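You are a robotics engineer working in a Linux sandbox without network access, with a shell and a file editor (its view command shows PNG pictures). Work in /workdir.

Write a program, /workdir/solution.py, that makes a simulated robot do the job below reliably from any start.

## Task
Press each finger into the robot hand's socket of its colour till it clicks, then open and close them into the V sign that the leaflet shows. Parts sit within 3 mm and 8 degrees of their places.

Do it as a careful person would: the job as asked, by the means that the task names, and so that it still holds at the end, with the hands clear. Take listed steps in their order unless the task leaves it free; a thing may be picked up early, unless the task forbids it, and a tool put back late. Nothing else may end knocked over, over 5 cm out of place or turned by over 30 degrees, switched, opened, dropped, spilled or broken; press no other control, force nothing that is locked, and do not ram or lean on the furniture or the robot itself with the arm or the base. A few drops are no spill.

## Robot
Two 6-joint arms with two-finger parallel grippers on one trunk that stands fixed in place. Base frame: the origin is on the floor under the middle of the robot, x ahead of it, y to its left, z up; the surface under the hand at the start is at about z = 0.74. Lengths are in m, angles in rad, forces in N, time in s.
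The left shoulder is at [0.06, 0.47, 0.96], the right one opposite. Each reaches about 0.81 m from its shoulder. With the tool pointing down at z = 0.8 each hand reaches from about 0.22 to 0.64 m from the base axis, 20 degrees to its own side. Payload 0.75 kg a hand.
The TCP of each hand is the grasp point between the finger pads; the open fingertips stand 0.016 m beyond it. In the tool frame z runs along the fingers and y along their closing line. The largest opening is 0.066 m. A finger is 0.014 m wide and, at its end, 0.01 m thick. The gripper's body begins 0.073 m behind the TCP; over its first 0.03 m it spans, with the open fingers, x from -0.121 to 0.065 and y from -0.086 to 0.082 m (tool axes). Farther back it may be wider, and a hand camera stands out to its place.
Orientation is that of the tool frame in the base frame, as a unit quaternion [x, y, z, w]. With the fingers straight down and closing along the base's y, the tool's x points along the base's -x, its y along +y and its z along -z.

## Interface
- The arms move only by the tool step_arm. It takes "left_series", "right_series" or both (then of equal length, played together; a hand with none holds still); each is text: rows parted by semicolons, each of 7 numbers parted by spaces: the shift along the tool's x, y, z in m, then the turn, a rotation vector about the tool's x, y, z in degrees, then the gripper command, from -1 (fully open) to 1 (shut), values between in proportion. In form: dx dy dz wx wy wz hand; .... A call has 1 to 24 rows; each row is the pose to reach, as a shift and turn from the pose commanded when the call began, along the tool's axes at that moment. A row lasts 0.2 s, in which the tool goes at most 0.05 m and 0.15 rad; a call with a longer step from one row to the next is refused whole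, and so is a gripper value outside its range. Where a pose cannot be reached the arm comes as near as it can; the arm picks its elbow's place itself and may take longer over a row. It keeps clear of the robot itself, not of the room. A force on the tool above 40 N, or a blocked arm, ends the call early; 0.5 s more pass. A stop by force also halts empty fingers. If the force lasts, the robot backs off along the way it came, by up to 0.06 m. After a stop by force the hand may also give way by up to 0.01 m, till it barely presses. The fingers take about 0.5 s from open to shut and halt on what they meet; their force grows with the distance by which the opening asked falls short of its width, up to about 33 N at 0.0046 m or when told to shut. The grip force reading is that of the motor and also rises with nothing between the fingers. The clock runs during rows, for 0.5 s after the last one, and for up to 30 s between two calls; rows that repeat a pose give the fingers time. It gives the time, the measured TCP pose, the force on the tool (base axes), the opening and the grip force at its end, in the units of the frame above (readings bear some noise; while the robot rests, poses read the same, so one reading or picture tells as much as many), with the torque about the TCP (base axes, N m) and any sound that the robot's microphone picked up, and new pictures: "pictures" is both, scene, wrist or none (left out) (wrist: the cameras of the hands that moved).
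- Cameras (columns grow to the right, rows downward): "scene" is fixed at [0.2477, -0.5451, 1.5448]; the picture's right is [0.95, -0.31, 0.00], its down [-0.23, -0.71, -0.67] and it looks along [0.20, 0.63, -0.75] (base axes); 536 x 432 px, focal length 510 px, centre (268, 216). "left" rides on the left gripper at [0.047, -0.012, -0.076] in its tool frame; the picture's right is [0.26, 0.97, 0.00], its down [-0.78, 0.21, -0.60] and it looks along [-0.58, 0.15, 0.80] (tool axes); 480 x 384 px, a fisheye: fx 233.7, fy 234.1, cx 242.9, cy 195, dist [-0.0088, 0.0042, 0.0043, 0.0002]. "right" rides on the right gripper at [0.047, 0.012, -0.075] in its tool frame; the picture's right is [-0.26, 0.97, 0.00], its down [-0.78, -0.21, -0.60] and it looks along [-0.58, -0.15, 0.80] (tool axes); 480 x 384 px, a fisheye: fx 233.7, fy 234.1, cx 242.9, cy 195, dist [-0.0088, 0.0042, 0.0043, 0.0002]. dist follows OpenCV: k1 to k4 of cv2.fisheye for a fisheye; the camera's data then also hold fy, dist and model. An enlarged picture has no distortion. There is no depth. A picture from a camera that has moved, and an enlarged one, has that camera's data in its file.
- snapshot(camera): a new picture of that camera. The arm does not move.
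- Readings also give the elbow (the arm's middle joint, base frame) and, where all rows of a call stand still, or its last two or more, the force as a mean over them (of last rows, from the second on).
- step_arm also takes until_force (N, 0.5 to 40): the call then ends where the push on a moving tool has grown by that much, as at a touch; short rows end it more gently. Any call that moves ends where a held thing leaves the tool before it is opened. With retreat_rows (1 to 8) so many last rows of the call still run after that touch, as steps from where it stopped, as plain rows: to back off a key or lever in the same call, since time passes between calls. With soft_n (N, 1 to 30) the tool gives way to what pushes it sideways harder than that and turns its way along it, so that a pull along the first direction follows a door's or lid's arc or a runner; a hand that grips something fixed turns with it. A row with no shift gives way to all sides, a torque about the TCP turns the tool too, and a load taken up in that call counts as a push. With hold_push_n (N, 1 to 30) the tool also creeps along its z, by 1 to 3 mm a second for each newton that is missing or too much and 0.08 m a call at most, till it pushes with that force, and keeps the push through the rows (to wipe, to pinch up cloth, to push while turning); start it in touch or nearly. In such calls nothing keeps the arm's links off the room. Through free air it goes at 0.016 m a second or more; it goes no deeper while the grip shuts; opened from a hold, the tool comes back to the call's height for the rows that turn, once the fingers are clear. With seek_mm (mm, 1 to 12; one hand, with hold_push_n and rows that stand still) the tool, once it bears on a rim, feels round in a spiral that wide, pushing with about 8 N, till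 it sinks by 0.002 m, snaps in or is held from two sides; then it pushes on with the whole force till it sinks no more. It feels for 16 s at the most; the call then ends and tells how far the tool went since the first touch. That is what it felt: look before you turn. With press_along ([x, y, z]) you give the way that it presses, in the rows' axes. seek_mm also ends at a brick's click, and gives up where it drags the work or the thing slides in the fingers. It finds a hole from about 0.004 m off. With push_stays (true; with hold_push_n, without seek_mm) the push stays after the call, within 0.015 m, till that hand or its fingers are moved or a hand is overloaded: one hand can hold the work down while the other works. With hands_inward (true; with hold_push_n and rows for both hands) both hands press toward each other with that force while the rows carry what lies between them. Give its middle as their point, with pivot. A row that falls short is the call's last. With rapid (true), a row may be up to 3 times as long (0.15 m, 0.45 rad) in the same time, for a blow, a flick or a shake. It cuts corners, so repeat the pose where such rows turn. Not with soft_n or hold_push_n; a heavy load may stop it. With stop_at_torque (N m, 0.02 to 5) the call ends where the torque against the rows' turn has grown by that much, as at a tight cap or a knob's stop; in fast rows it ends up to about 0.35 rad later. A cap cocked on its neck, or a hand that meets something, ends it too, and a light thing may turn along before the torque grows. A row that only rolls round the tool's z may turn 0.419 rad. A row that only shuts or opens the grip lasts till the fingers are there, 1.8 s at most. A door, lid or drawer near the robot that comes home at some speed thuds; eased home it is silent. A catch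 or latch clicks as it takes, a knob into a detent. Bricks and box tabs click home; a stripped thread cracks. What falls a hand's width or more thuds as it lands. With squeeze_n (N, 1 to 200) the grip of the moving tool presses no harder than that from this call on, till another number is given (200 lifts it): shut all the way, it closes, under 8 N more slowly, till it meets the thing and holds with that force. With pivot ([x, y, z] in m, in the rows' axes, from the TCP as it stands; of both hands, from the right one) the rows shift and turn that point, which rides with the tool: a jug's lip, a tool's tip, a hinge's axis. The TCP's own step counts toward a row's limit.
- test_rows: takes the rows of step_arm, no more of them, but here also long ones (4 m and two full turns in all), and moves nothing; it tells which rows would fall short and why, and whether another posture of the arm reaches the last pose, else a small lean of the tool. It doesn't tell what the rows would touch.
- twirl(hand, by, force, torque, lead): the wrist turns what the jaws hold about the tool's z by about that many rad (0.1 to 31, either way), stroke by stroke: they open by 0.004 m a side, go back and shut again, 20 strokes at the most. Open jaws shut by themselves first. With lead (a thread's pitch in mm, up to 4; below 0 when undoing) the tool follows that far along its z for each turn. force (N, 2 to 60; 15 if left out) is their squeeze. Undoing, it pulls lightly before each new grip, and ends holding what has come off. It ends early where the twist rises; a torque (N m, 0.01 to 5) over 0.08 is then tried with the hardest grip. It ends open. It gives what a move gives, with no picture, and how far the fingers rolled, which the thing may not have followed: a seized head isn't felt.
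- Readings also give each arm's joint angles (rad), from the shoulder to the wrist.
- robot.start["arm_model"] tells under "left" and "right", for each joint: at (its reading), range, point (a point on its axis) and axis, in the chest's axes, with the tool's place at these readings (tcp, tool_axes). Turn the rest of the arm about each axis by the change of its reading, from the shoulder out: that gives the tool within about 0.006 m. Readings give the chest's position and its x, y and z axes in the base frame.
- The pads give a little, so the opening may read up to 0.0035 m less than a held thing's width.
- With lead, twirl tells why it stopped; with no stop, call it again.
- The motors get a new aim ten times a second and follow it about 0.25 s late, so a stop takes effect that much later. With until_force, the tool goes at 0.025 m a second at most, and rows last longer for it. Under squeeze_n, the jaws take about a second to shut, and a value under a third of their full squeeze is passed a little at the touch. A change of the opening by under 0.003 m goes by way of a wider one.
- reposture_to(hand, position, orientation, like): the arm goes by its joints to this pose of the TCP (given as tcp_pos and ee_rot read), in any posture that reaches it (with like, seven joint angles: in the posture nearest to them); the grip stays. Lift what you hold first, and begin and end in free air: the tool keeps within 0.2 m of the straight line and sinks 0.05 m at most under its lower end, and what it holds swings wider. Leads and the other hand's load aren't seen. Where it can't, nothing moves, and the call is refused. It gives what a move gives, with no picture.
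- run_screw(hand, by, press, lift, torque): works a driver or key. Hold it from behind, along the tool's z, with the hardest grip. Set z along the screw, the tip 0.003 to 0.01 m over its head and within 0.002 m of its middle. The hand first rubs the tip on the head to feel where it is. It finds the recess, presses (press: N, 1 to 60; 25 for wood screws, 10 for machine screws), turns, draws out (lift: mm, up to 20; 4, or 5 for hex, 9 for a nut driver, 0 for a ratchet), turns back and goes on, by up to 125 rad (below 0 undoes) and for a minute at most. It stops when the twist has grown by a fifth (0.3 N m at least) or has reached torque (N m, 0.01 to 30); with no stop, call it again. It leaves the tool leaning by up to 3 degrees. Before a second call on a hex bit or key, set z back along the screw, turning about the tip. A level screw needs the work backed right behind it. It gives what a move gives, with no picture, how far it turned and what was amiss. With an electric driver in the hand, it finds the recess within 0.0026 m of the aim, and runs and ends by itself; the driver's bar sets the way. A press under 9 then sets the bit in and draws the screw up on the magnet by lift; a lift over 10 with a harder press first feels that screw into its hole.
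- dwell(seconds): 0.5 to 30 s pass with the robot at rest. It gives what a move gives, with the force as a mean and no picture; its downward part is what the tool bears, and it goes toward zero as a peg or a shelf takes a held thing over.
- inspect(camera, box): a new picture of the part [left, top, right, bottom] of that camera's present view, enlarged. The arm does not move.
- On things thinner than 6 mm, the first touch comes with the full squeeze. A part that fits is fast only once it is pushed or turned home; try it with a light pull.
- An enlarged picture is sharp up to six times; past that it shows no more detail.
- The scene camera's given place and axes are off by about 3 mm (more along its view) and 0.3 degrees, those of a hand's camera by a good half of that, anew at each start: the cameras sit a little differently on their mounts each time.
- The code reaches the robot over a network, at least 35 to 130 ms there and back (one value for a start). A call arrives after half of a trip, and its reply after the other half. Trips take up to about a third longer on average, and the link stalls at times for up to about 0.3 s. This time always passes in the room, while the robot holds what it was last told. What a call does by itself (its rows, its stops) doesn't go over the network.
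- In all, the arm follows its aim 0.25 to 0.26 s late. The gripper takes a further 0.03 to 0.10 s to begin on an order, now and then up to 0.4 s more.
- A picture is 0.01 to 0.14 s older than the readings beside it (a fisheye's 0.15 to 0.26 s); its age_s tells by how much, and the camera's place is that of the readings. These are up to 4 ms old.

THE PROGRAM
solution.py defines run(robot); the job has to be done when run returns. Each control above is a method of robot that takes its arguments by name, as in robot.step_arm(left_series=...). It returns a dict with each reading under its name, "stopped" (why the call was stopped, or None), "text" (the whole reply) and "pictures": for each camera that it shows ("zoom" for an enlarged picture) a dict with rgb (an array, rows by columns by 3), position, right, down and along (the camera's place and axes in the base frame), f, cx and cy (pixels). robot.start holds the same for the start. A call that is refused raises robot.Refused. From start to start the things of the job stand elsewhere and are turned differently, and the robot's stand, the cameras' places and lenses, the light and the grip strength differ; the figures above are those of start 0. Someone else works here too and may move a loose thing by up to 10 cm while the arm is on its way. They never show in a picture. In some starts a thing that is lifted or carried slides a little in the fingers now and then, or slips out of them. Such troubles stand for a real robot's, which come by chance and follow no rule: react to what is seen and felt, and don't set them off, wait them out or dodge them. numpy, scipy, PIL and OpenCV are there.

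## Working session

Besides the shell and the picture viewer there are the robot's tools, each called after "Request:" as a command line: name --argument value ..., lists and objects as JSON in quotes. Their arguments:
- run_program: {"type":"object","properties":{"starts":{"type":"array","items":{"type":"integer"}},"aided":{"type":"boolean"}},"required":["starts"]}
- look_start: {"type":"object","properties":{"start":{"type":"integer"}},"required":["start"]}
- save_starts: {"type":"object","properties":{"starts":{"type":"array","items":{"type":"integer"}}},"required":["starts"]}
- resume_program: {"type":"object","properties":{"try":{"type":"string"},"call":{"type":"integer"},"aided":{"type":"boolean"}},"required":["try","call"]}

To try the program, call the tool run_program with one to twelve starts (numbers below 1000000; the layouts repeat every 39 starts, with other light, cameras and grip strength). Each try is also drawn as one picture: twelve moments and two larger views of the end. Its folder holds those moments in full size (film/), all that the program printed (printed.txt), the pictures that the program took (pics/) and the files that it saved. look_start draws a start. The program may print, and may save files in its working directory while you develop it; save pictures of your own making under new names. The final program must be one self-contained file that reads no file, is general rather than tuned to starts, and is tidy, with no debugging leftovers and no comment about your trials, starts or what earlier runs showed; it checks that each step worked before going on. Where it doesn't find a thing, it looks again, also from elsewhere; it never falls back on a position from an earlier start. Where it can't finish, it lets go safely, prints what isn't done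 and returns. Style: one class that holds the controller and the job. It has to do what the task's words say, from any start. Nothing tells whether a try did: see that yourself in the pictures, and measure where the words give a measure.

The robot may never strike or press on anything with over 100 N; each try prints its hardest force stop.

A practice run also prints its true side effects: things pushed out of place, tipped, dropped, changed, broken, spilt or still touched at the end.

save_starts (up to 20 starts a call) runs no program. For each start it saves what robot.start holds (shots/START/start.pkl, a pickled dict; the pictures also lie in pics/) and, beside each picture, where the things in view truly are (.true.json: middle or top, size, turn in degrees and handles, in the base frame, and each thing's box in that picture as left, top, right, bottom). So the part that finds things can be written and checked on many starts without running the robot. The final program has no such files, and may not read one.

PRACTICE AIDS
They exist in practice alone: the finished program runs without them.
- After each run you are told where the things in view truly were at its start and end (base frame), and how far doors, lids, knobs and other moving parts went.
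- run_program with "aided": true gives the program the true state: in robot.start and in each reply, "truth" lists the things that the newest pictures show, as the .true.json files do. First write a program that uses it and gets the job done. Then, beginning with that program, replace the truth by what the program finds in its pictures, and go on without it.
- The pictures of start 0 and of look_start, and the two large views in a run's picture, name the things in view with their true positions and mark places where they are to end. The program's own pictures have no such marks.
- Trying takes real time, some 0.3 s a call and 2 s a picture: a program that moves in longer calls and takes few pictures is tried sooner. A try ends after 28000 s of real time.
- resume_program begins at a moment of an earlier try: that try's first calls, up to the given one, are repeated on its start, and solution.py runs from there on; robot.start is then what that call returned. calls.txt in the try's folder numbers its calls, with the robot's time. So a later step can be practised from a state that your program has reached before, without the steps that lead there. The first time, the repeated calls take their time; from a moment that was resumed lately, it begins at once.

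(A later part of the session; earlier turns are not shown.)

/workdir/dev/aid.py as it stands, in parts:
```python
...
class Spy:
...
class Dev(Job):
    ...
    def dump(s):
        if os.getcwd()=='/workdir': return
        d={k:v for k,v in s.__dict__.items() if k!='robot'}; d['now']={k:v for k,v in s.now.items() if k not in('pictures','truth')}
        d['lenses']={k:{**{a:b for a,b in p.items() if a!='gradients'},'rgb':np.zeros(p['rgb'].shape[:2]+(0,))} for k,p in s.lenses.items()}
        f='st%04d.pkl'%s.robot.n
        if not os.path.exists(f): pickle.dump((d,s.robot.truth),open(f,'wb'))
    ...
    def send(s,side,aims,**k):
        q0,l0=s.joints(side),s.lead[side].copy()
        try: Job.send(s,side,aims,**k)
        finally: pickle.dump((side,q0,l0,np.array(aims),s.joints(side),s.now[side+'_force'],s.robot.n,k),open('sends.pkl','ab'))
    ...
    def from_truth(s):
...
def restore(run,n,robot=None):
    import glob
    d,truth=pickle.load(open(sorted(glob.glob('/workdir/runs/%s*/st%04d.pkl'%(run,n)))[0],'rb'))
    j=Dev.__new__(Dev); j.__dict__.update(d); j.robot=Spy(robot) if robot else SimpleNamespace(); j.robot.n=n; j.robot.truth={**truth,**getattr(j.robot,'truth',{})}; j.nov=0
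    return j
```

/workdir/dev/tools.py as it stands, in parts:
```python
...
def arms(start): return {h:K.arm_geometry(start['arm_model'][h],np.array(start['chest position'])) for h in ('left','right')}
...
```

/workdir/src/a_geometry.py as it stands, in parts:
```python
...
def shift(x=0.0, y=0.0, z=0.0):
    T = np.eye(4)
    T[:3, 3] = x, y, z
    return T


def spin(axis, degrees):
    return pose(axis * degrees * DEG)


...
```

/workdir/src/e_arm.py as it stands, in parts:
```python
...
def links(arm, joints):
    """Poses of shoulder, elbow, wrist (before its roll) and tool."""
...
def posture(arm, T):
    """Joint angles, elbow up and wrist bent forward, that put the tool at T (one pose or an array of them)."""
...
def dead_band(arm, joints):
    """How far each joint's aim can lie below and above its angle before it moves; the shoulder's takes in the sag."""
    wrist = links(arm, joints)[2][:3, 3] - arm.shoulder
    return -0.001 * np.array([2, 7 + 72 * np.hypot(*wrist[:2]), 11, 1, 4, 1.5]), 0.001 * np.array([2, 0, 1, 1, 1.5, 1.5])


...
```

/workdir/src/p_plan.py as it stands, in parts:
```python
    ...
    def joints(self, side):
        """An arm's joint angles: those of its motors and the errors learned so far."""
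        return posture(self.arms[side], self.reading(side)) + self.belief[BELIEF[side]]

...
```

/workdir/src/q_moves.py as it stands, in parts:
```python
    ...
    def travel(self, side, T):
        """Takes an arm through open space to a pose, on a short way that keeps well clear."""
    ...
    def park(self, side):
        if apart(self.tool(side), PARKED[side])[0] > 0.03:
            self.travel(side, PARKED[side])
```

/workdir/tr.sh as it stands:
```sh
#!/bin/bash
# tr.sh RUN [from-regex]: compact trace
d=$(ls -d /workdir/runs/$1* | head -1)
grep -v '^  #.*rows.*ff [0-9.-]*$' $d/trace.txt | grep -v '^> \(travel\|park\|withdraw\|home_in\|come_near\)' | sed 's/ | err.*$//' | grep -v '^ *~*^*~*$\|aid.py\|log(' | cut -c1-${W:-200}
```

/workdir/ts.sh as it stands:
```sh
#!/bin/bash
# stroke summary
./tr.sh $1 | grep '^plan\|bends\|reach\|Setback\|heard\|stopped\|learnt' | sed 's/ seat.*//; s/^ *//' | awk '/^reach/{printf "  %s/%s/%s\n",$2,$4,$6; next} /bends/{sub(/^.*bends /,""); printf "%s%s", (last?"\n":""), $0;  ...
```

Request:
run_program --starts '[1,3,20,2]' --aided true

```text
start 1: the program ran to its end; ended at 1074 s after 644 calls; force stops 0; side effects: none; picture: runs/024_start1/film.png
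truly, at the start (base frame, m): printed robot hand middle [0.484, 0.108, 0.818], turned -66.0 degrees; printed index finger middle [0.533, -0.104, 0.78], turned -84.0 degrees; printed long finger middle [0.546, -0.241, 0.78], turned -84.0 degrees; printed ring finger middle [0.542, -0.195, 0.78], turned -84.0 degrees; printed little finger middle [0.528, -0.058, 0.78], turned -84.0 degrees; printed thumb middle [0.537, -0.15, 0.78], turned -84.0 degrees; ring finger tip middle [0.541, -0.188, 0.852], turned to 0.0 degrees (shut 0.0, open 95.0); index finger tip middle [0.534, -0.116, 0.85], turned to 0.0 degrees (shut 0.0, open 95.0); ring finger link middle [0.542, -0.193, 0.814], turned to 0.0 degrees (shut 0.0, open 95.0); thumb tip middle [0.537, -0.15, 0.82], turned to 0.0 degrees (shut 0.0, open 95.0); long finger link middle [0.523, -0.243, 0.795], turned to 85.0 degrees (shut 0.0, open 95.0); long finger tip middle [0.498, -0.248, 0.777], turned to 85.0 degrees (shut 0.0, open 95.0); index finger link middle [0.533, -0.108, 0.814], turned to 0.0 degrees (shut 0.0, open 95.0); little finger link middle [0.51, -0.06, 0.795], turned to 85.0 degrees (shut 0.0, open 95.0); little finger tip middle [0.491, -0.063, 0.782], turned to 85.0 degrees (shut 0.0, open 95.0); new nozzle middle [0.416, -0.405, 0.766], turned 90.0 degrees
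truly, at the end (base frame, m): printed robot hand middle [0.482, 0.105, 0.818], turned -67.0 degrees; printed index finger middle [0.495, 0.073, 0.9], turned -66.0 degrees; printed long finger middle [0.486, 0.095, 0.9], turned -67.0 degrees; printed ring finger middle [0.476, 0.117, 0.9], turned -67.0 degrees; printed little finger middle [0.467, 0.14, 0.9], turned -67.0 degrees; printed thumb middle [0.484, 0.038, 0.838], turned -67.0 degrees; long finger tip middle [0.482, 0.102, 0.978], turned to 3.0 degrees (shut 0.0, open 95.0); long finger link middle [0.485, 0.098, 0.937], turned to 0.0 degrees (shut 0.0, open 95.0); index finger tip middle [0.499, 0.062, 0.97], turned to 0.2 degrees (shut 0.0, open 95.0); ring finger link middle [0.458, 0.109, 0.913], turned to 93.0 degrees (shut 0.0, open 95.0); index finger link middle [0.497, 0.069, 0.934], turned to 0.7 degrees (shut 0.0, open 95.0); ring finger tip middle [0.439, 0.099, 0.895], turned to 83.9 degrees (shut 0.0, open 95.0); little finger link middle [0.451, 0.133, 0.915], turned to 87.7 degrees (shut 0.0, open 95.0); little finger tip middle [0.435, 0.124, 0.902], turned to 85.1 degrees (shut 0.0, open 95.0); thumb tip middle [0.484, 0.038, 0.878], turned to 0.0 degrees (shut 0.0, open 95.0); finger holder middle [0.544, -0.151, 0.758], turned -84.0 degrees
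truly, parts that move: ring finger tip turns from 0 (shut) to 95 (open) degrees: 0 at the start, 0 to 87.4 on the way, 83.9 at the end; index finger tip turns from 0 (shut) to 95 (open) degrees: 0 at the start, 0 to 0.4 on the way, 0.2 at the end; ring finger link turns from 0 (shut) to 95 (open) degrees: 0 at the start, 0 to 93 on the way, 93 at the end; thumb tip turns from 0 (shut) to 95 (open) degrees: 0 at the start, 0 to 0.3 on the way, 0 at the end; long finger link turns from 0 (shut) to 95 (open) degrees: 85 at the start, -0 to 86.7 on the way, 0 at the end; long finger tip turns from 0 (shut) to 95 (open) degrees: 85 at the start, 3 to 85 on the way, 3 at the end; index finger link turns from 0 (shut) to 95 (open) degrees: 0 at the start, 0 to 0.7 on the way, 0.7 at the end; little finger link turns from 0 (shut) to 95 (open) degrees: 85 at the start, 84.4 to 87.7 on the way, 87.7 at the end
blue 3.9 Rk1x65
yellow 4.2 Rk1x45
green 6.0 Re2x80
red 8.8 Re2y12>Lk1x80
orange 5.1 Re1y70
Setback('no way to reach the green finger')

start 3: the program ran to its end; ended at 666 s after 386 calls; force stops 0; side effects: wh thumb link1 is still touched; picture: runs/024_start3/film.png
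truly, at the start (base frame, m): printed robot hand middle [0.354, 0.136, 0.818], turned -18.0 degrees; printed index finger middle [0.482, -0.129, 0.78], turned -125.0 degrees; printed long finger middle [0.402, -0.242, 0.78], turned -125.0 degrees; printed ring finger middle [0.429, -0.204, 0.78], turned -125.0 degrees; printed little finger middle [0.508, -0.091, 0.78], turned -125.0 degrees; printed thumb middle [0.456, -0.167, 0.78], turned -125.0 degrees; ring finger tip middle [0.433, -0.199, 0.852], turned to 0.0 degrees (shut 0.0, open 95.0); index finger tip middle [0.475, -0.139, 0.85], turned to 0.0 degrees (shut 0.0, open 95.0); thumb tip middle [0.456, -0.167, 0.82], turned to 0.0 degrees (shut 0.0, open 95.0); ring finger link middle [0.43, -0.202, 0.814], turned to 0.0 degrees (shut 0.0, open 95.0); long finger link middle [0.383, -0.228, 0.795], turned to 85.0 degrees (shut 0.0, open 95.0); index finger link middle [0.48, -0.133, 0.814], turned to 0.0 degrees (shut 0.0, open 95.0); long finger tip middle [0.362, -0.216, 0.777], turned to 85.0 degrees (shut 0.0, open 95.0); little finger link middle [0.494, -0.081, 0.795], turned to 85.0 degrees (shut 0.0, open 95.0); little finger tip middle [0.477, -0.071, 0.782], turned to 85.0 degrees (shut 0.0, open 95.0); yellow plug middle [0.331, 0.278, 0.746], turned -180.0 degrees
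truly, at the end (base frame, m): printed robot hand middle [0.354, 0.136, 0.818], turned -17.0 degrees; printed index finger middle [0.387, 0.126, 0.9], turned -17.0 degrees; printed long finger middle [0.364, 0.133, 0.9], turned -17.0 degrees; printed ring finger middle [0.342, 0.14, 0.9], turned -16.0 degrees; printed little finger middle [0.319, 0.147, 0.9], turned -18.0 degrees; printed thumb middle [0.407, 0.094, 0.857], turned -17.0 degrees; thumb tip middle [0.407, 0.093, 0.896], turned to -0.0 degrees (shut 0.0, open 95.0); index finger link middle [0.391, 0.124, 0.934], turned to 1.4 degrees (shut 0.0, open 95.0); index finger tip middle [0.398, 0.121, 0.97], turned to 0.4 degrees (shut 0.0, open 95.0); long finger link middle [0.358, 0.111, 0.915], turned to 87.8 degrees (shut 0.0, open 95.0); long finger tip middle [0.353, 0.087, 0.897], turned to 84.9 degrees (shut 0.0, open 95.0); ring finger link middle [0.339, 0.14, 0.935], turned to 0.8 degrees (shut 0.0, open 95.0); ring finger tip middle [0.334, 0.141, 0.972], turned to 0.0 degrees (shut 0.0, open 95.0); little finger link middle [0.313, 0.131, 0.915], turned to 87.1 degrees (shut 0.0, open 95.0); little finger tip middle [0.309, 0.113, 0.903], turned to 84.9 degrees (shut 0.0, open 95.0); green plug middle [0.241, 0.286, 0.746], turned -180.0 degrees
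truly, parts that move: ring finger tip turns from 0 (shut) to 95 (open) degrees: 0 at the start, 0 to 0.6 on the way, 0 at the end; index finger tip turns from 0 (shut) to 95 (open) degrees: 0 at the start, 0 to 0.4 on the way, 0.4 at the end; thumb tip turns from 0 (shut) to 95 (open) degrees: 0 at the start, 0 to 0 on the way, -0 at the end; ring finger link turns from 0 (shut) to 95 (open) degrees: 0 at the start, 0 to 0.9 on the way, 0.8 at the end; long finger link turns from 0 (shut) to 95 (open) degrees: 85 at the start, 85 to 88.8 on the way, 87.8 at the end; index finger link turns from 0 (shut) to 95 (open) degrees: 0 at the start, 0 to 1.5 on the way, 1.4 at the end; long finger tip turns from 0 (shut) to 95 (open) degrees: 85 at the start, 84.9 to 85 on the way, 84.9 at the end; little finger link turns from 0 (shut) to 95 (open) degrees: 85 at the start, 85 to 87.1 on the way, 87.1 at the end
blue 4.2 Lk1x35
yellow 2.5 Rk1x35
green 5.4 Rk0x70>Le2x-20
red 6.6 Re2y12>Ls1x-80
orange 5.2 Re1y40
Setback("the orange finger doesn't go into its socket")

start 20: the program ran to its end; ended at 212 s after 114 calls; force stops 0; side effects: wh long link1 is still touched; wh long link2 is still touched; picture: runs/024_start20/film.png
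truly, at the start (base frame, m): printed robot hand middle [0.4, 0.079, 0.818], turned -19.0 degrees; printed index finger middle [0.324, -0.137, 0.78], turned -66.0 degrees; printed long finger middle [0.379, -0.263, 0.78], turned -66.0 degrees; printed ring finger middle [0.361, -0.221, 0.78], turned -66.0 degrees; printed little finger middle [0.305, -0.095, 0.78], turned -66.0 degrees; printed thumb middle [0.343, -0.179, 0.78], turned -66.0 degrees; ring finger tip middle [0.358, -0.214, 0.852], turned to 0.0 degrees (shut 0.0, open 95.0); ring finger link middle [0.36, -0.218, 0.814], turned to 0.0 degrees (shut 0.0, open 95.0); index finger tip middle [0.329, -0.147, 0.85], turned to 0.0 degrees (shut 0.0, open 95.0); long finger link middle [0.358, -0.272, 0.795], turned to 85.0 degrees (shut 0.0, open 95.0); thumb tip middle [0.343, -0.179, 0.82], turned to 0.0 degrees (shut 0.0, open 95.0); long finger tip middle [0.336, -0.284, 0.777], turned to 85.0 degrees (shut 0.0, open 95.0); index finger link middle [0.326, -0.14, 0.814], turned to 0.0 degrees (shut 0.0, open 95.0); finger holder middle [0.35, -0.175, 0.758], turned -66.0 degrees; little finger link middle [0.289, -0.102, 0.795], turned to 85.0 degrees (shut 0.0, open 95.0); green plug middle [0.291, 0.235, 0.746], turned 180.0 degrees
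truly, at the end (base frame, m): printed robot hand middle [0.4, 0.079, 0.818], turned -19.0 degrees; printed index finger middle [0.323, -0.14, 0.78], turned -66.0 degrees; printed long finger middle [0.411, 0.076, 0.927], turned -19.0 degrees; printed ring finger middle [0.361, -0.224, 0.78], turned -66.0 degrees; printed little finger middle [0.365, 0.091, 0.9], turned -18.0 degrees; printed thumb middle [0.342, -0.182, 0.78], turned -66.0 degrees; long finger link middle [0.404, 0.055, 0.943], turned to 85.7 degrees (shut 0.0, open 95.0); long finger tip middle [0.398, 0.03, 0.927], turned to 85.0 degrees (shut 0.0, open 95.0); little finger link middle [0.359, 0.075, 0.916], turned to 85.3 degrees (shut 0.0, open 95.0); little finger tip middle [0.355, 0.056, 0.904], turned to 84.9 degrees (shut 0.0, open 95.0); yellow plug middle [0.381, 0.227, 0.746], turned 180.0 degrees; blue plug middle [0.426, 0.252, 0.746], turned 180.0 degrees; red plug middle [0.336, 0.262, 0.746], turned 180.0 degrees; index finger tip middle [0.328, -0.151, 0.85], turned to 0.0 degrees (shut 0.0, open 95.0); green plug middle [0.291, 0.235, 0.746], turned 180.0 degrees; index finger link middle [0.325, -0.144, 0.814], turned to 0.0 degrees (shut 0.0, open 95.0)
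truly, parts that move: ring finger tip turns from 0 (shut) to 95 (open) degrees: 0 at the start, 0 to 0 on the way, 0 at the end; ring finger link turns from 0 (shut) to 95 (open) degrees: 0 at the start, 0 to 0 on the way, 0 at the end; index finger tip turns from 0 (shut) to 95 (open) degrees: 0 at the start, 0 to 0 on the way, 0 at the end; long finger link turns from 0 (shut) to 95 (open) degrees: 85 at the start, 85 to 85.7 on the way, 85.7 at the end; thumb tip turns from 0 (shut) to 95 (open) degrees: 0 at the start, 0 to 0 on the way, 0 at the end; long finger tip turns from 0 (shut) to 95 (open) degrees: 85 at the start, 85 to 85 on the way, 85 at the end; index finger link turns from 0 (shut) to 95 (open) degrees: 0 at the start, 0 to 0 on the way, 0 at the end; little finger link turns from 0 (shut) to 95 (open) degrees: 85 at the start, 83.3 to 85.4 on the way, 85.3 at the end
blue 3.0 Rk1x15
yellow 5.0 Rk1x15
Setback("the left camera doesn't find the left and hand")

start 2: the program ran to its end; ended at 1392 s after 739 calls; force stops 0; side effects: none; picture: runs/024_start2/film.png
truly, at the start (base frame, m): printed robot hand middle [0.438, 0.132, 0.818], turned 101.0 degrees; printed index finger middle [0.474, -0.168, 0.78], turned -51.0 degrees; printed long finger middle [0.56, -0.275, 0.78], turned -51.0 degrees; printed ring finger middle [0.532, -0.239, 0.78], turned -51.0 degrees; printed little finger middle [0.445, -0.132, 0.78], turned -51.0 degrees; printed thumb middle [0.503, -0.203, 0.78], turned -51.0 degrees; index finger tip middle [0.481, -0.177, 0.85], turned to 0.0 degrees (shut 0.0, open 95.0); ring finger tip middle [0.527, -0.234, 0.852], turned to 0.0 degrees (shut 0.0, open 95.0); thumb tip middle [0.503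, -0.203, 0.82], turned to 0.0 degrees (shut 0.0, open 95.0); index finger link middle [0.476, -0.171, 0.814], turned to 0.0 degrees (shut 0.0, open 95.0); ring finger link middle [0.53, -0.237, 0.814], turned to 0.0 degrees (shut 0.0, open 95.0); little finger link middle [0.431, -0.143, 0.795], turned to 85.0 degrees (shut 0.0, open 95.0); little finger tip middle [0.417, -0.156, 0.782], turned to 85.0 degrees (shut 0.0, open 95.0); long finger link middle [0.542, -0.29, 0.795], turned to 85.0 degrees (shut 0.0, open 95.0); long finger tip middle [0.524, -0.307, 0.777], turned to 85.0 degrees (shut 0.0, open 95.0); finger holder middle [0.509, -0.198, 0.758], turned -51.0 degrees
truly, at the end (base frame, m): printed robot hand middle [0.438, 0.132, 0.818], turned 100.0 degrees; printed index finger middle [0.432, 0.166, 0.9], turned 102.0 degrees; printed long finger middle [0.436, 0.143, 0.9], turned 101.0 degrees; printed ring finger middle [0.441, 0.119, 0.9], turned 101.0 degrees; printed little finger middle [0.445, 0.095, 0.9], turned 100.0 degrees; printed thumb middle [0.45, 0.198, 0.838], turned 100.0 degrees; index finger tip middle [0.43, 0.178, 0.97], turned to 1.1 degrees (shut 0.0, open 95.0); heater cover middle [0.456, -0.58, 0.818], turned -90.0 degrees; index finger link middle [0.431, 0.17, 0.934], turned to 0.5 degrees (shut 0.0, open 95.0); new nozzle middle [0.416, -0.455, 0.766], turned 90.0 degrees; long finger tip middle [0.438, 0.135, 0.978], turned to 2.0 degrees (shut 0.0, open 95.0); nozzle block middle [0.416, -0.455, 0.753], turned -90.0 degrees; long finger link middle [0.437, 0.14, 0.937], turned to 0.0 degrees (shut 0.0, open 95.0); red plug middle [0.386, 0.312, 0.746], turned 180.0 degrees; green plug middle [0.341, 0.285, 0.746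], turned 180.0 degrees; thumb tip middle [0.455, 0.173, 0.853], turned to 87.5 degrees (shut 0.0, open 95.0)
truly, parts that move: index finger tip turns from 0 (shut) to 95 (open) degrees: 0 at the start, 0 to 1.5 on the way, 1.1 at the end; ring finger tip turns from 0 (shut) to 95 (open) degrees: 0 at the start, 0 to 83.1 on the way, 83.1 at the end; thumb tip turns from 0 (shut) to 95 (open) degrees: 0 at the start, 0 to 87.5 on the way, 87.5 at the end; index finger link turns from 0 (shut) to 95 (open) degrees: 0 at the start, 0 to 0.6 on the way, 0.5 at the end; ring finger link turns from 0 (shut) to 95 (open) degrees: 0 at the start, 0 to 86.5 on the way, 86.5 at the end; little finger link turns from 0 (shut) to 95 (open) degrees: 85 at the start, 85 to 87.7 on the way, 87.7 at the end; little finger tip turns from 0 (shut) to 95 (open) degrees: 85 at the start, 84.9 to 85 on the way, 85 at the end; long finger link turns from 0 (shut) to 95 (open) degrees: 85 at the start, -0 to 86.3 on the way, 0 at the end
blue 5.4 Rk1x15>Lk0x-70
yellow 6.5 Rk1x15>Lk0x-70
green 5.9 Re2y-37>Ls1y53
red 5.3 Rs1y-48>Le2y32
orange 6.1 Re1x-50>Lk0x60
```

```bash
cd /workdir; ./ts.sh 024_start1 | awk '/^plan green \[/{n++} n>=3' | tail -14; echo; ./tr.sh 024_start3 | awk '/^> set_in orange/{f=1} f' | grep -v '^  ov' | sed 's/seat.*peg/peg/' | cut -c1-130 | head -30; echo; ./tr.sh 024_start20 | tail -22 | head -9| cut -c1-160; echo; for r in 1 2 3; do ./tr.sh 024_start$r | grep -B3 '^> press' | grep 'peg' | sed 's/seat.*peg/peg/' | cut -c1-120; done
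```

```text
learnt left [ 0. 0.3 -0.3 -2.1 2.1 2.9] hand [478.8 111.6 -66.6]
[33.4 69.3] [33.0, 68.7] ; [33.7 69.3] [33.0, 68.7] ; [34.4 68.4] [33.0, 68.7] ; [33.2 80.6] [32.5, 79.7] ; 7.4/1.0/2.9
[32.6 85.3] [32.4, 83.8] ; 2.6/1.2/0.4
[32.9 83.4] [32.5, 83.9] ; 
plan green [33. 83.] 1.8 L t20@-160w push1 86,83 2s
learnt left [ 0. 0.3 -0.3 -2.2 2.2 2.9] hand [478.5 111.5 -66.7]
[33.3 83.1] [32.5, 83.9] ; [33.1 83.5] [32.5, 83.9] ; [32.8 85.5] [32.5, 83.9] ; [41. 82.7] [40.4, 83.9] ; 9.0/3.7/29.2
[54.4 82.7] [53.8, 83.9] ; 9.0/4.0/20.5
[76. 81.9] [75.0, 83.9] ; 9.0/-1.0/6.5
[92.6 82.5] [92.9, 83.9] ; 5.4/-6.4/-4.3
[93.8 81.7] [93.0, 83.9] ; 
plan green [94. 82.] NONE 6s
raise Setback("no way to reach the %s finger" % name)
aid.Setback: no way to reach the green finger

> set_in orange [call 348]
       toolerr right ([ 0.3 -1.8 -2.3] mm, [0.7 0.4 0.5] deg) q [ 0.94  0.61  1.15  0.33  0.75 -0.52]
       learnt right [ 0.4  0.1 -0.3 -0.4 -0.2  2.5] hand [352.1 138.8 -17.1]
       orange right bends [0.2] true [None, 0.0] peg [-1.1  0.3 26.1] T [-3.  1. 38.]
       orange right bends [0.2] true [None, 0.0] peg [-1.   1.2 14.9] T [-2.  2. 28.]
> watch left [call 358]
       orange right bends [0.] true [None, 0.0] peg [0.3 0.6 9.2] T [-0.  1. 22.]
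       orange right bends [0.] true [None, 0.0] peg [-0.5  0.3  2.7] T [-1.  0. 15.]
       orange right bends [0.] true [None, 0.0] peg [-0.2  1.7  2.3] T [-1.  0. 15.]
       orange right bends [0.] true [None, 0.0] peg [0.7 1.1 1. ] T [-0.  1. 14.]
       orange right bends [0.] true [None, -0.0] peg [ 0.9 -0.9  5.1] T [ 0. -1. 18.]
       orange right bends [0.] true [None, -0.0] peg [-0.5  0.8  5.1] T [-1.  0. 18.]
       orange right bends [0.] true [None, -0.0] peg [-1.7  0.4  4.6] T [-2. -0. 17.]
       orange right bends [0.] true [None, -0.0] peg [-0.  -0.5  5.3] T [-1. -1. 19.]
Traceback (most recent call last):
  File "solution.py", line 14, in run
    print(n,ps(p)); j.fetch(n,p); todo.remove(n)
  File "SOL", line 1401, in fetch
    self.set_in(name)
  File "SOL", line 1356, in set_in
    raise Setback("the %s finger doesn't go into its socket" % name)
aid.Setback: the orange finger doesn't go into its socket

       learnt right [ 1.   0.3 -0.3 -3.9  0.6 -5.6] hand [399.7  76.3 -18.8]
  ov031 R hand  share 0.89 n 1490 x -0.0 0.0 0.0 0.0 -0.1 0.3
  ov032 R hand+yellow  share 0.87 n 2028 yel 0.84 x -0.0 0.0 0.0 -0.0 0.1 -0.2 0.1 0.1 -0.1 -0.1 0.0 -0.0 0.2 -0.0
       yellow right bends [85.9 84. ] true [85.7, 85.0] seat ([-2.6  1.6 40.4] mm, [0.1 0.1 0.5] deg) peg [-2.7  1.7 26.4] T [-4.  4. 38.]
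  ov033 R hand+yellow  share 0.86 n 1889 yel 0.83 x -0.0 -0.0 -0.2 0.3 -0.3 0.8 0.0 0.0 0.0 0.0 -0.0 0.0 -0.1 0.0
       yellow right bends [85.8 84.1] true [85.7, 85.0] seat ([-0.2 -0.1 26.3] mm, [-0.   0.   0.2] deg) peg [-0.2 -0.1 12.3] T [-1.  2. 25.]
> watch left [call 110]
  ov034 L left+hand S share 0.23 n 374 x -1.2 -4.9 0.9 1.6 0.9 11.1
  ov035 L left+hand S share 0.40 n 626 x -0.2 2.9 -5.1 18.5 0.5 20.4

       blue right bends [86.  85.5] true [85.4, 85.1] peg [ 0.3  0.2 -5.1] T [-1.  0.  8.]
       blue right bends [85.9 85.4] true [84.5, 85.1] peg [  0.6  -0.4 -11.6] T [-2. -1.  1.]
       yellow right bends [86.  84.4] true [86.6, 85.0] peg [-0.8  0.6 -1.8] T [-3.  1. 12.]
       yellow right bends [86.2 84.3] true [86.7, 85.0] peg [ 0.3 -0.7 -9.3] T [-2.  1.  5.]
       green right bends [0.  0.8] true [0.0, 0.2] peg [1.  0.2 1.5] T [-1.  0. 15.]
       green right bends [0.  0.8] true [0.0, 0.4] peg [ 0.1  0.  -7.3] T [-1.  0.  6.]
       red right bends [0. 0.] true [0.1, 0.3] peg [-0.1 -0.3 -1.5] T [-1. -0. 12.]
       red right bends [0. 0.] true [-0.0, 0.2] peg [ -0.   -0.3 -10. ] T [-1. -0.  3.]
       orange right bends [0.] true [None, 0.1] peg [ 0.2  0.1 -9.7] T [-2. -1.  3.]
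       blue left bends [87.6 84.7] true [86.2, 84.9] peg [ 0.3  0.2 -3.3] T [-2.  0.  9.]
       blue left bends [87.  84.6] true [86.2, 84.9] peg [  0.3   0.4 -10.2] T [-2.  0.  2.]
       yellow left bends [87.7 84.4] true [85.8, 85.1] peg [ 0.9 -0.4 -6.6] T [-1. -0.  7.]
       yellow left bends [87.1 84.4] true [85.8, 85.1] peg [  0.7  -0.8 -12.3] T [-1. -0.  1.]
       green left bends [1.8 0.6] true [0.5, 1.4] peg [ 0.3  0.3 -4.5] T [-1. -0.  8.]
       green left bends [1.7 0.7] true [1.0, 1.4] peg [  0.2   0.6 -12.2] T [-1.  1.  1.]
       red left bends [0.1 0.9] true [0.6, 1.5] peg [-0.6  0.2  0.6] T [-1. -1. 14.]
       red left bends [0.2 1. ] true [0.6, 1.5] peg [-0.   0.4 -7.9] T [-1.  0.  6.]
       orange left bends [5.3] true [None, 0.5] peg [ 0.8  0.4 -9.6] T [-2. -0.  3.]
       blue left bends [87.6 84.4] true [86.4, 85.0] peg [ 0.1 -0.2 -3.6] T [-2. -1.  9.]
       blue left bends [88.1 84.4] true [86.4, 85.0] peg [ -0.   -0.6 -10. ] T [-2. -1.  3.]
       yellow right bends [88.1 84.4] true [88.3, 85.0] peg [ 1.5 -0.5 -6.7] T [-1.  1.  7.]
       yellow right bends [88.4 84.4] true [88.3, 85.0] peg [  1.4  -0.3 -10.7] T [-1.  1.  3.]
       green left bends [0.9 0. ] true [0.0, 0.1] peg [ 0.2  0.6 -1.8] T [-1.  0. 11.]
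       green left bends [0.8 0. ] true [0.0, 0.6] peg [-0.1  0.4 -9.6] T [-1.  0.  3.]
       red left bends [3.9 0. ] true [0.6, 0.4] peg [ -0.3   0.  -10.9] T [-1. -0.  1.]
```

```bash
cd /workdir; cat > tmp/db.py <<'E'
import sys; sys.path.insert(0,'/workdir/dev')
from aid import *
import glob
def load(run):
    f=open(glob.glob('/workdir/runs/%s*/sends.pkl'%run)[0],'rb'); out=[]
    while True:
        try: out.append(pickle.load(f))
        except EOFError: return out
if __name__=='__main__':
  for run in sys.argv[1:]:
    S=load(run); j=restore(run,int(sorted(glob.glob('/workdir/runs/%s*/st*.pkl'%run))[0][-8:-4]))
    for side in SIDES:
        arm=j.arms[side]; R=[[[],[]] for _ in range(6)]
        for sd,q0,l0,aims,q1,F,n,k in S:
            if sd!=side or k or len(aims)<2: continue
            A=np.vstack([q0+l0,aims]); lo,hi=dead_band(arm,q1); lead=aims[-1]-q1
            for i in range(6):
                d=np.diff(A[:,i]); 
                if abs(q1[i]-q0[i])>0.004 and (np.all(d>=-1e-9) or np.all(d<=1e-9)):
                    up=q1[i]>q0[i]; R[i][int(up)].append(((lead[i]-(hi if up else lo)[i])*1000,abs(q1[i]-q0[i])))
        print(run,side)
        for nm,sel in(('small',lambda m:m<0.03),('large',lambda m:m>=0.03)):
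            print('  ',nm,' | '.join(' '.join('%5.1f±%3.1f'%(np.median(v),1.48*np.median(np.abs(v-np.median(v)))) if len(v) else '    -    ' for r in R[i] for v in [np.array([a for a,m in r if sel(m)])]) for i in range(6)))
E
python3 tmp/db.py 024_start1 024_start2 024_start3 2>&1 | tail -20; awk '/^> set_in orange/{f=1} f' runs/024_start3/trace.txt | grep '#3[6-9]' | cut -c1-100; tail -60 runs/024_start1/trace.txt | grep '#.*rows\|reach' | cut -c1-100
```

```text
024_start1 left
   small   1.0±2.0  -1.4±2.5 |   4.0±5.0  -2.0±3.9 |   1.0±5.7  -2.2±6.0 |   1.9±2.9  -1.4±4.3 |   2.6±3.7  -2.1±2.9 |   1.5±4.6  -2.4±3.5
   large   1.2±3.9   0.7±2.7 |   4.5±4.3  -0.3±4.1 |  -1.2±8.8  -3.0±8.0 |  -2.3±4.7   2.3±4.5 |   2.1±5.2  -0.3±4.8 |  -0.6±6.9   1.1±5.7
024_start1 right
   small   1.3±2.2  -0.7±2.5 |   1.1±4.8  -1.9±3.8 |   1.8±5.3  -1.3±5.1 |   2.8±7.9  -3.7±5.1 |   2.1±3.0  -0.2±4.8 |   0.7±4.5  -3.0±6.5
   large   1.4±4.4   0.3±2.0 |   3.2±7.6  -1.9±6.1 |  -1.4±5.8  -1.6±6.1 |   2.1±10.1   0.1±6.2 |   0.2±5.3  -2.0±5.8 |   1.6±11.0  -2.4±5.5
024_start2 left
   small     -      -1.4±0.0 |  -0.2±0.0     -     |     -         -     |     -      -3.2±11.2 |     -         -     |     -         -    
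   large  -2.2±4.7  -2.8±5.8 |   9.4±2.8  -1.8±2.6 |   2.9±5.5   0.5±3.2 |  -1.6±0.2   6.4±1.1 |  -4.3±1.7  -2.7±3.8 |  -0.2±9.2  -4.7±5.0
024_start2 right
   small   1.2±1.0  -3.7±0.3 |   0.2±1.3  -2.2±0.2 |   1.1±3.8   1.8±8.1 |   5.1±6.8  -4.2±5.2 |   3.1±2.2  -2.3±3.4 |   2.6±6.2  -6.1±3.2
   large  -3.1±0.8  -2.2±3.2 |  -2.5±4.7   1.8±5.6 |  -2.1±7.4  -0.7±6.1 |   4.6±11.6   2.1±2.7 |   1.7±6.4  -1.7±2.2 |  -2.6±2.5  -3.1±13.0
024_start3 left
   small   1.8±0.7   0.7±1.7 |   1.0±2.2  -1.2±2.7 |   1.6±4.4  -0.9±4.4 |   1.9±5.4  -1.2±5.6 |   1.2±3.4  -3.0±2.6 |   1.1±4.0  -1.6±3.8
   large   0.1±3.1  -0.0±0.8 |   0.9±2.9  -2.3±3.2 |  -1.8±4.5  -0.9±5.2 |  -1.6±2.4   2.5±3.9 |  -1.1±4.2  -2.6±6.1 |   0.4±5.9   2.1±3.6
024_start3 right
   small   0.0±3.9  -0.8±1.0 |  -0.1±1.7  -3.0±4.1 |   1.8±3.7   0.3±4.2 |   0.7±3.0  -2.0±3.6 |  -0.4±4.3  -0.8±3.2 |   4.4±3.8  -1.1±2.7
   large   0.9±4.9  -0.6±2.7 |   0.8±3.4  -1.1±4.5 |   0.5±7.3  -1.6±6.3 |  -1.0±6.5   1.2±6.5 |  -1.2±6.7   0.5±3.2 |  -0.2±7.0   0.6±5.7
  #360 t=604 L rows 21 p [0.2549 0.3455 1.0623] F [1.0, 0.4, 2.5] w 65.7 ff 0.1
  #361 t=609 L rows 21 p [0.2335 0.1953 0.9351] F [-0.2, -1.6, 2.9] w 65.7 ff 0.2
  #362 t=611 L rows 7 p [0.1952 0.1695 0.8863] F [0.1, -2.4, 2.9] w 65.7 ff 0.0
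  #366 t=621 R rows 4 p [0.4082 0.09   0.9252] F [7.9, 10.2, -0.5] w 15.2 ff 33.3
  #369 t=628 R rows 4 p [0.4088 0.0902 0.9248] F [-0.5, -0.7, 0.8] w 15.2 ff 33.1
  #372 t=635 R rows 2 p [0.4098 0.0893 0.9236] F [-4.8, -6.2, -1.6] w 15.2 ff 33.3
  #375 t=643 R rows 4 p [0.4099 0.0889 0.9275] F [-1.7, -1.9, -2.8] w 15.2 ff 33.1
  #378 t=650 R rows 2 p [0.4088 0.0902 0.9276] F [7.4, 9.6, 0.3] w 15.2 ff 32.4
  #381 t=658 R rows 2 p [0.4076 0.0899 0.9271] F [5.3, 9.2, -1.4] w 15.2 ff 33.1
  #384 t=666 R rows 2 p [0.4089 0.0887 0.9282] F [-4.8, -6.6, -0.6] w 15.2 ff 32.6
  #620 t=1042 L rows 3 p [0.3926 0.0815 0.9709] F [0.4, 0.3, -3.3] w 28.8 ff 0.1
  #621 t=1046 L rows 2 p [0.3921 0.08   0.9743] F [1.3, -1.2, -1.6] w 65.5 ff 0.1
  #622 t=1052 L rows 21 p [0.3725 0.0618 1.0406] F [1.2, -2.6, -1.6] w 65.5 ff 0.1
  #623 t=1054 L rows 10 p [0.4407 0.1041 1.0343] F [5.3, -6.0, 2.4] w 65.5 ff 0.1
  #625 t=1057 L rows 5 p [0.4627 0.1019 1.0056] F [-4.5, 3.8, -1.4] w 65.5 ff 0.1
  #627 t=1058 L rows 2 p [0.4657 0.093  1.0026] F [-5.7, 6.3, -1.7] w 65.5 ff 0.2
  #630 t=1060 L rows 2 p [0.4664 0.088  0.9918] F [1.0, -0.8, 3.3] w 65.5 ff 0.0
  #632 t=1062 L rows 4 p [0.4691 0.0852 0.9794] F [0.7, 0.1, 2.0] w 65.5 ff 0.1
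  #634 t=1064 L rows 6 p [0.454  0.0783 0.9764] F [8.4, -5.9, 1.3] w 66.0 ff 0.0
      reach 9.0 done 3.7 of 29.2
  #636 t=1067 L rows 5 p [0.4472 0.0733 0.973 ] F [3.8, -1.5, 1.6] w 66.0 ff 0.4
      reach 9.0 done 4.0 of 20.5
  #638 t=1069 L rows 5 p [0.4399 0.0688 0.9607] F [0.8, -1.4, 3.8] w 65.8 ff 0.0
      reach 9.0 done -1.0 of 6.5
  #640 t=1070 L rows 4 p [0.4356 0.0677 0.9501] F [-3.8, 4.5, 0.1] w 65.7 ff 0.2
      reach 5.4 done -6.4 of -4.3
  #642 t=1072 L rows 2 p [0.4355 0.0676 0.9499] F [-3.4, 4.2, -0.1] w 66.0 ff 0.7
  #643 t=1074 L rows 8 p [0.4261 0.072  0.979 ] F [4.0, -1.5, -2.1] w 66.0 ff 0.1
    raise Setback("no way to reach the %s finger" % name)
aid.Setback: no way to reach the green finger
```

```bash
cd /workdir; cat > tmp/db2.py <<'E'
import sys; sys.path.insert(0,'/workdir/tmp')
from db import *
run,a,b=sys.argv[1],int(sys.argv[2]),int(sys.argv[3])
S=load(run); j=restore(run,int(sorted(glob.glob('/workdir/runs/%s*/st*.pkl'%run))[0][-8:-4]))
for sd,q0,l0,aims,q1,F,n,k in S:
    if a<=n<=b:
        lo,hi=dead_band(j.arms[sd],q1)
        print(n,sd[0],len(aims),' | '.join('%6.1f %6.1f L%5.1f'%x for x in zip((aims[-1]-q0-l0)*1000,(q1-q0)*1000,(aims[-1]-q1-(lo+hi)/2)*1000)))
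print('half',(hi-lo)/2*1000)
E
python3 tmp/db2.py 024_start3 349 386; python3 tmp/db2.py 024_start1 623 643
```

```text
349 r 21    5.9    3.8 L  3.4 |   55.1   17.7 L 18.1 | -207.9 -213.0 L -0.6 |  561.7  555.2 L  7.4 | -186.2 -172.2 L-11.2 | -1257.2 -1249.8 L -8.9
350 r 17   16.3   17.1 L  1.2 |   44.4   40.4 L 22.7 | -158.3 -146.5 L-12.5 |  533.8  537.5 L -2.7 | -221.9 -231.3 L  6.6 | -1116.2 -1126.6 L  8.9
352 r 4    7.7    7.1 L  1.8 |   77.4   73.8 L 26.2 | -105.7  -96.6 L-15.0 |   11.3   18.0 L -7.7 |   31.2   20.5 L 13.5 |   -5.2   -9.8 L  6.2
354 r 2    8.8    7.5 L  3.1 |   42.3   46.2 L 19.1 |  -64.6  -73.8 L  3.1 |  -21.2  -16.5 L -5.7 |   25.1   35.8 L -8.0 |   25.3   25.6 L  1.2
357 r 6   -3.9    0.4 L -2.2 |    6.9    8.8 L 17.2 |   39.9   20.0 L 23.0 |   13.0   11.1 L  0.9 |  -43.5  -30.2 L-16.0 |  -20.5  -20.5 L  1.2
359 l 2    0.0    0.9 L 10.2 |    0.0   -1.5 L  0.2 |    0.0    1.2 L  1.4 |    0.0   -0.1 L -1.1 |    0.0   -1.7 L -6.6 |    0.0   -1.1 L 10.5
360 l 21  983.1  977.5 L  7.7 |   40.3   28.6 L 12.2 |  225.2  215.8 L 10.9 | -617.0 -604.5 L-13.5 |  -19.0  -20.2 L -1.6 |  636.8  631.1 L  7.1
361 l 21  504.3  499.8 L  6.5 |  494.8  501.0 L  8.7 |  140.7  141.4 L  5.3 | -450.0 -449.7 L -1.4 | -347.4 -345.8 L -3.3 |  592.6  590.3 L  3.8
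362 l 7  143.4  144.0 L  1.4 |  123.3  121.5 L 10.3 |   59.0   63.0 L  1.3 |  -97.2 -100.5 L  2.3 | -116.0 -120.6 L  1.9 |  111.6  109.5 L  3.6
366 r 4    4.6    3.4 L  0.2 |  -50.0  -10.1 L-27.8 |   49.9   50.3 L  5.6 |    6.1    6.4 L  0.7 |  -52.4  -56.1 L  0.9 |   13.0   10.6 L  3.4
369 r 4   -2.4   -0.2 L -2.0 |   32.1   -3.1 L 12.3 |   14.8   11.3 L  9.2 |    3.6    5.5 L -1.2 |  -23.2  -17.7 L -4.6 |    1.7    0.4 L  2.8
372 r 2   -0.4   -1.1 L -1.3 |   12.2    1.0 L 23.4 |  -15.3    0.8 L-10.1 |   -7.1   -5.1 L -3.0 |   14.2   -0.5 L 12.0 |   10.2   10.5 L  1.2
375 r 4   -0.0    0.5 L -1.8 |  -33.1    1.6 L-11.8 |  -16.8  -22.0 L -0.8 |   -8.4  -17.8 L  8.4 |   27.2   30.4 L -0.4 |    8.0   20.6 L-11.4
378 r 2    3.8    0.3 L  1.6 |  -10.5   -1.2 L-21.1 |   21.0    5.8 L 14.4 |   12.6   15.3 L -1.7 |  -20.6   -9.4 L-11.6 |  -14.6  -23.5 L  7.4
381 r 2   -3.7    0.9 L -3.0 |   -2.9   -4.7 L-19.4 |   11.2   11.6 L  5.6 |    2.2    5.6 L -4.4 |  -11.1   -8.8 L -5.0 |    3.0    1.6 L  2.9
384 r 2   -0.5   -1.2 L -1.3 |   29.0   -2.8 L 12.4 |  -15.9    0.7 L-11.0 |   -9.2   -8.2 L -2.0 |    7.9    0.8 L  4.4 |    6.7    8.0 L  0.1
half [ 2.    22.812  6.     1.     2.75   1.5  ]
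623 l 10 -217.9 -219.6 L -0.3 |  -34.8  -34.4 L-15.7 |  116.6   96.7 L 19.4 |  184.4  185.3 L  0.1 | -192.0 -185.8 L -8.9 |  386.3  387.7 L  0.1
625 l 5  -26.0  -31.4 L  5.1 |  110.9   76.8 L 19.2 |  -44.2  -23.5 L-14.7 |   13.5   22.9 L -9.2 |  -40.7  -44.1 L  0.6 |  -32.9  -38.7 L  5.9
627 l 2   18.8   12.8 L  8.0 |   23.8   22.9 L 20.3 |  -26.2  -23.3 L -8.9 |  -14.7  -12.6 L -3.2 |   -7.7  -13.4 L  6.3 |   17.4   15.6 L  3.3
630 l 2    7.4    9.4 L -0.1 |   17.1   18.7 L 18.9 |   21.1    5.9 L  9.2 |   -4.0  -10.4 L  5.4 |  -27.4  -24.6 L -0.1 |    0.9    6.8 L -4.4
632 l 4   -2.4    0.2 L -2.7 |   23.6   23.2 L 19.5 |    2.9    2.9 L  6.0 |    3.3    1.6 L  2.7 |  -22.3  -21.4 L -1.0 |   -2.0   -1.6 L -1.9
634 l 6   34.3   31.4 L  0.8 |  -58.8  -23.7 L-15.8 |   48.2   49.3 L  4.9 |  -11.7  -11.9 L  1.1 |  -28.3  -30.3 L  1.1 |   35.4   29.7 L  4.2
636 l 5   16.9   17.3 L  0.5 |   19.3   -1.0 L  4.5 |   20.5   12.4 L 12.9 |   -5.1   -7.1 L  3.0 |  -17.9   -9.1 L -7.7 |   26.8   29.7 L -1.4
638 l 5   15.5   18.9 L -2.9 |   21.8    1.3 L 25.0 |   26.8   39.6 L -6.8 |   -6.8  -11.5 L  5.8 |  -28.8  -42.0 L 10.4 |   18.8   23.8 L -6.4
640 l 4    6.3    5.1 L -0.8 |    9.1   12.8 L 17.1 |   10.3   10.3 L -5.9 |    2.7    6.5 L -2.8 |   -8.0   -2.5 L -2.8 |    4.6    2.3 L  0.8
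642 l 2    0.0   -0.3 L -0.5 |    0.0    1.0 L 16.0 |    0.0   -1.4 L -4.6 |    0.0    1.7 L -4.5 |    0.0    1.8 L -4.6 |    0.0   -0.9 L  1.7
643 l 8    5.8   11.0 L -5.7 | -101.2  -60.9 L-24.7 |    3.9    1.1 L -1.7 |   -9.2  -14.3 L  4.1 |   48.6   48.8 L -3.0 |   10.6   20.2 L -8.1
half [ 2.     20.2903  6.      1.      2.75    1.5   ]
```

```bash
cd /workdir; cat > solution.py <<'E'
import sys; sys.path.insert(0,'/workdir/dev')
from aid import *
def run(robot):
    j=Dev(Spy(robot)); j.from_truth(); side='left'; arm=j.arms[side]
    j.park('right'); j.travel(side,shift(0.42,0.12,1.08)@spin(X,-20)@DOWN)
    out=[]
    for axis,n,size,rows in((-Z,14,1,2),(Z,14,1,2),(-Z,14,1,2),(X,12,1,2),(-X,12,1,2),(Y,10,1,2),(-Y,10,1,2),(-Z,6,4,2),(Z,6,4,2),(-Z,6,4,8),(Z,6,4,8)):
        for k in range(n):
            aim=links(arm,j.joints(side)+j.lead[side])[-1]
            aims=[posture(arm,shift(*axis*size*MM*t)@aim) for t in np.minimum(np.arange(1,rows+1)/(rows-1),1)]
            j.send(side,aims); out.append((axis*size,rows,aims[-1],j.joints(side),np.array(j.now['left_joint angles'])[arm.real],j.now['left_force']))
    pickle.dump((arm,out),open('stair.pkl','wb'))
E
```

```text
(no output)
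```

Request:
run_program --starts '[3]' --aided true

```text
start 3: the program ran to its end; ended at 135 s after 115 calls; force stops 0; side effects: none; picture: runs/025_start3/film.png
truly, at the start (base frame, m): printed robot hand middle [0.354, 0.136, 0.818], turned -18.0 degrees; printed index finger middle [0.482, -0.129, 0.78], turned -125.0 degrees; printed long finger middle [0.402, -0.242, 0.78], turned -125.0 degrees; printed ring finger middle [0.429, -0.204, 0.78], turned -125.0 degrees; printed little finger middle [0.508, -0.091, 0.78], turned -125.0 degrees; printed thumb middle [0.456, -0.167, 0.78], turned -125.0 degrees; ring finger tip middle [0.433, -0.199, 0.852], turned to 0.0 degrees (shut 0.0, open 95.0); index finger tip middle [0.475, -0.139, 0.85], turned to 0.0 degrees (shut 0.0, open 95.0); thumb tip middle [0.456, -0.167, 0.82], turned to 0.0 degrees (shut 0.0, open 95.0); ring finger link middle [0.43, -0.202, 0.814], turned to 0.0 degrees (shut 0.0, open 95.0); long finger link middle [0.383, -0.228, 0.795], turned to 85.0 degrees (shut 0.0, open 95.0); index finger link middle [0.48, -0.133, 0.814], turned to 0.0 degrees (shut 0.0, open 95.0); long finger tip middle [0.362, -0.216, 0.777], turned to 85.0 degrees (shut 0.0, open 95.0); little finger link middle [0.494, -0.081, 0.795], turned to 85.0 degrees (shut 0.0, open 95.0); little finger tip middle [0.477, -0.071, 0.782], turned to 85.0 degrees (shut 0.0, open 95.0); yellow plug middle [0.331, 0.278, 0.746], turned -180.0 degrees
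truly, at the end (base frame, m): printed robot hand middle [0.354, 0.136, 0.818], turned -18.0 degrees; printed long finger middle [0.402, -0.242, 0.78], turned -125.0 degrees; printed ring finger middle [0.429, -0.204, 0.78], turned -125.0 degrees; printed little finger middle [0.508, -0.091, 0.78], turned -125.0 degrees; printed thumb middle [0.456, -0.167, 0.78], turned -125.0 degrees; heater cover middle [0.356, -0.58, 0.818], turned -90.0 degrees; new nozzle middle [0.316, -0.455, 0.766], turned 90.0 degrees; index finger tip middle [0.475, -0.139, 0.85], turned to 0.0 degrees (shut 0.0, open 95.0); little finger link middle [0.494, -0.081, 0.795], turned to 85.0 degrees (shut 0.0, open 95.0); little finger tip middle [0.477, -0.071, 0.782], turned to 85.0 degrees (shut 0.0, open 95.0); nozzle block middle [0.316, -0.455, 0.753], turned -90.0 degrees; index finger link middle [0.48, -0.133, 0.814], turned to 0.0 degrees (shut 0.0, open 95.0); yellow plug middle [0.331, 0.278, 0.746], turned -180.0 degrees; blue plug middle [0.376, 0.303, 0.746], turned -180.0 degrees; thumb tip middle [0.456, -0.167, 0.82], turned to 0.0 degrees (shut 0.0, open 95.0); ring finger tip middle [0.433, -0.199, 0.852], turned to 0.0 degrees (shut 0.0, open 95.0)
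truly, parts that move: ring finger tip turns from 0 (shut) to 95 (open) degrees: 0 at the start, 0 to 0 on the way, 0 at the end; index finger tip turns from 0 (shut) to 95 (open) degrees: 0 at the start, 0 to 0 on the way, 0 at the end; thumb tip turns from 0 (shut) to 95 (open) degrees: 0 at the start, 0 to 0 on the way, 0 at the end; ring finger link turns from 0 (shut) to 95 (open) degrees: 0 at the start, 0 to 0 on the way, 0 at the end; long finger link turns from 0 (shut) to 95 (open) degrees: 85 at the start, 85 to 85 on the way, 85 at the end; index finger link turns from 0 (shut) to 95 (open) degrees: 0 at the start, 0 to 0 on the way, 0 at the end; long finger tip turns from 0 (shut) to 95 (open) degrees: 85 at the start, 85 to 85 on the way, 85 at the end; little finger link turns from 0 (shut) to 95 (open) degrees: 85 at the start, 85 to 85 on the way, 85 at the end
```

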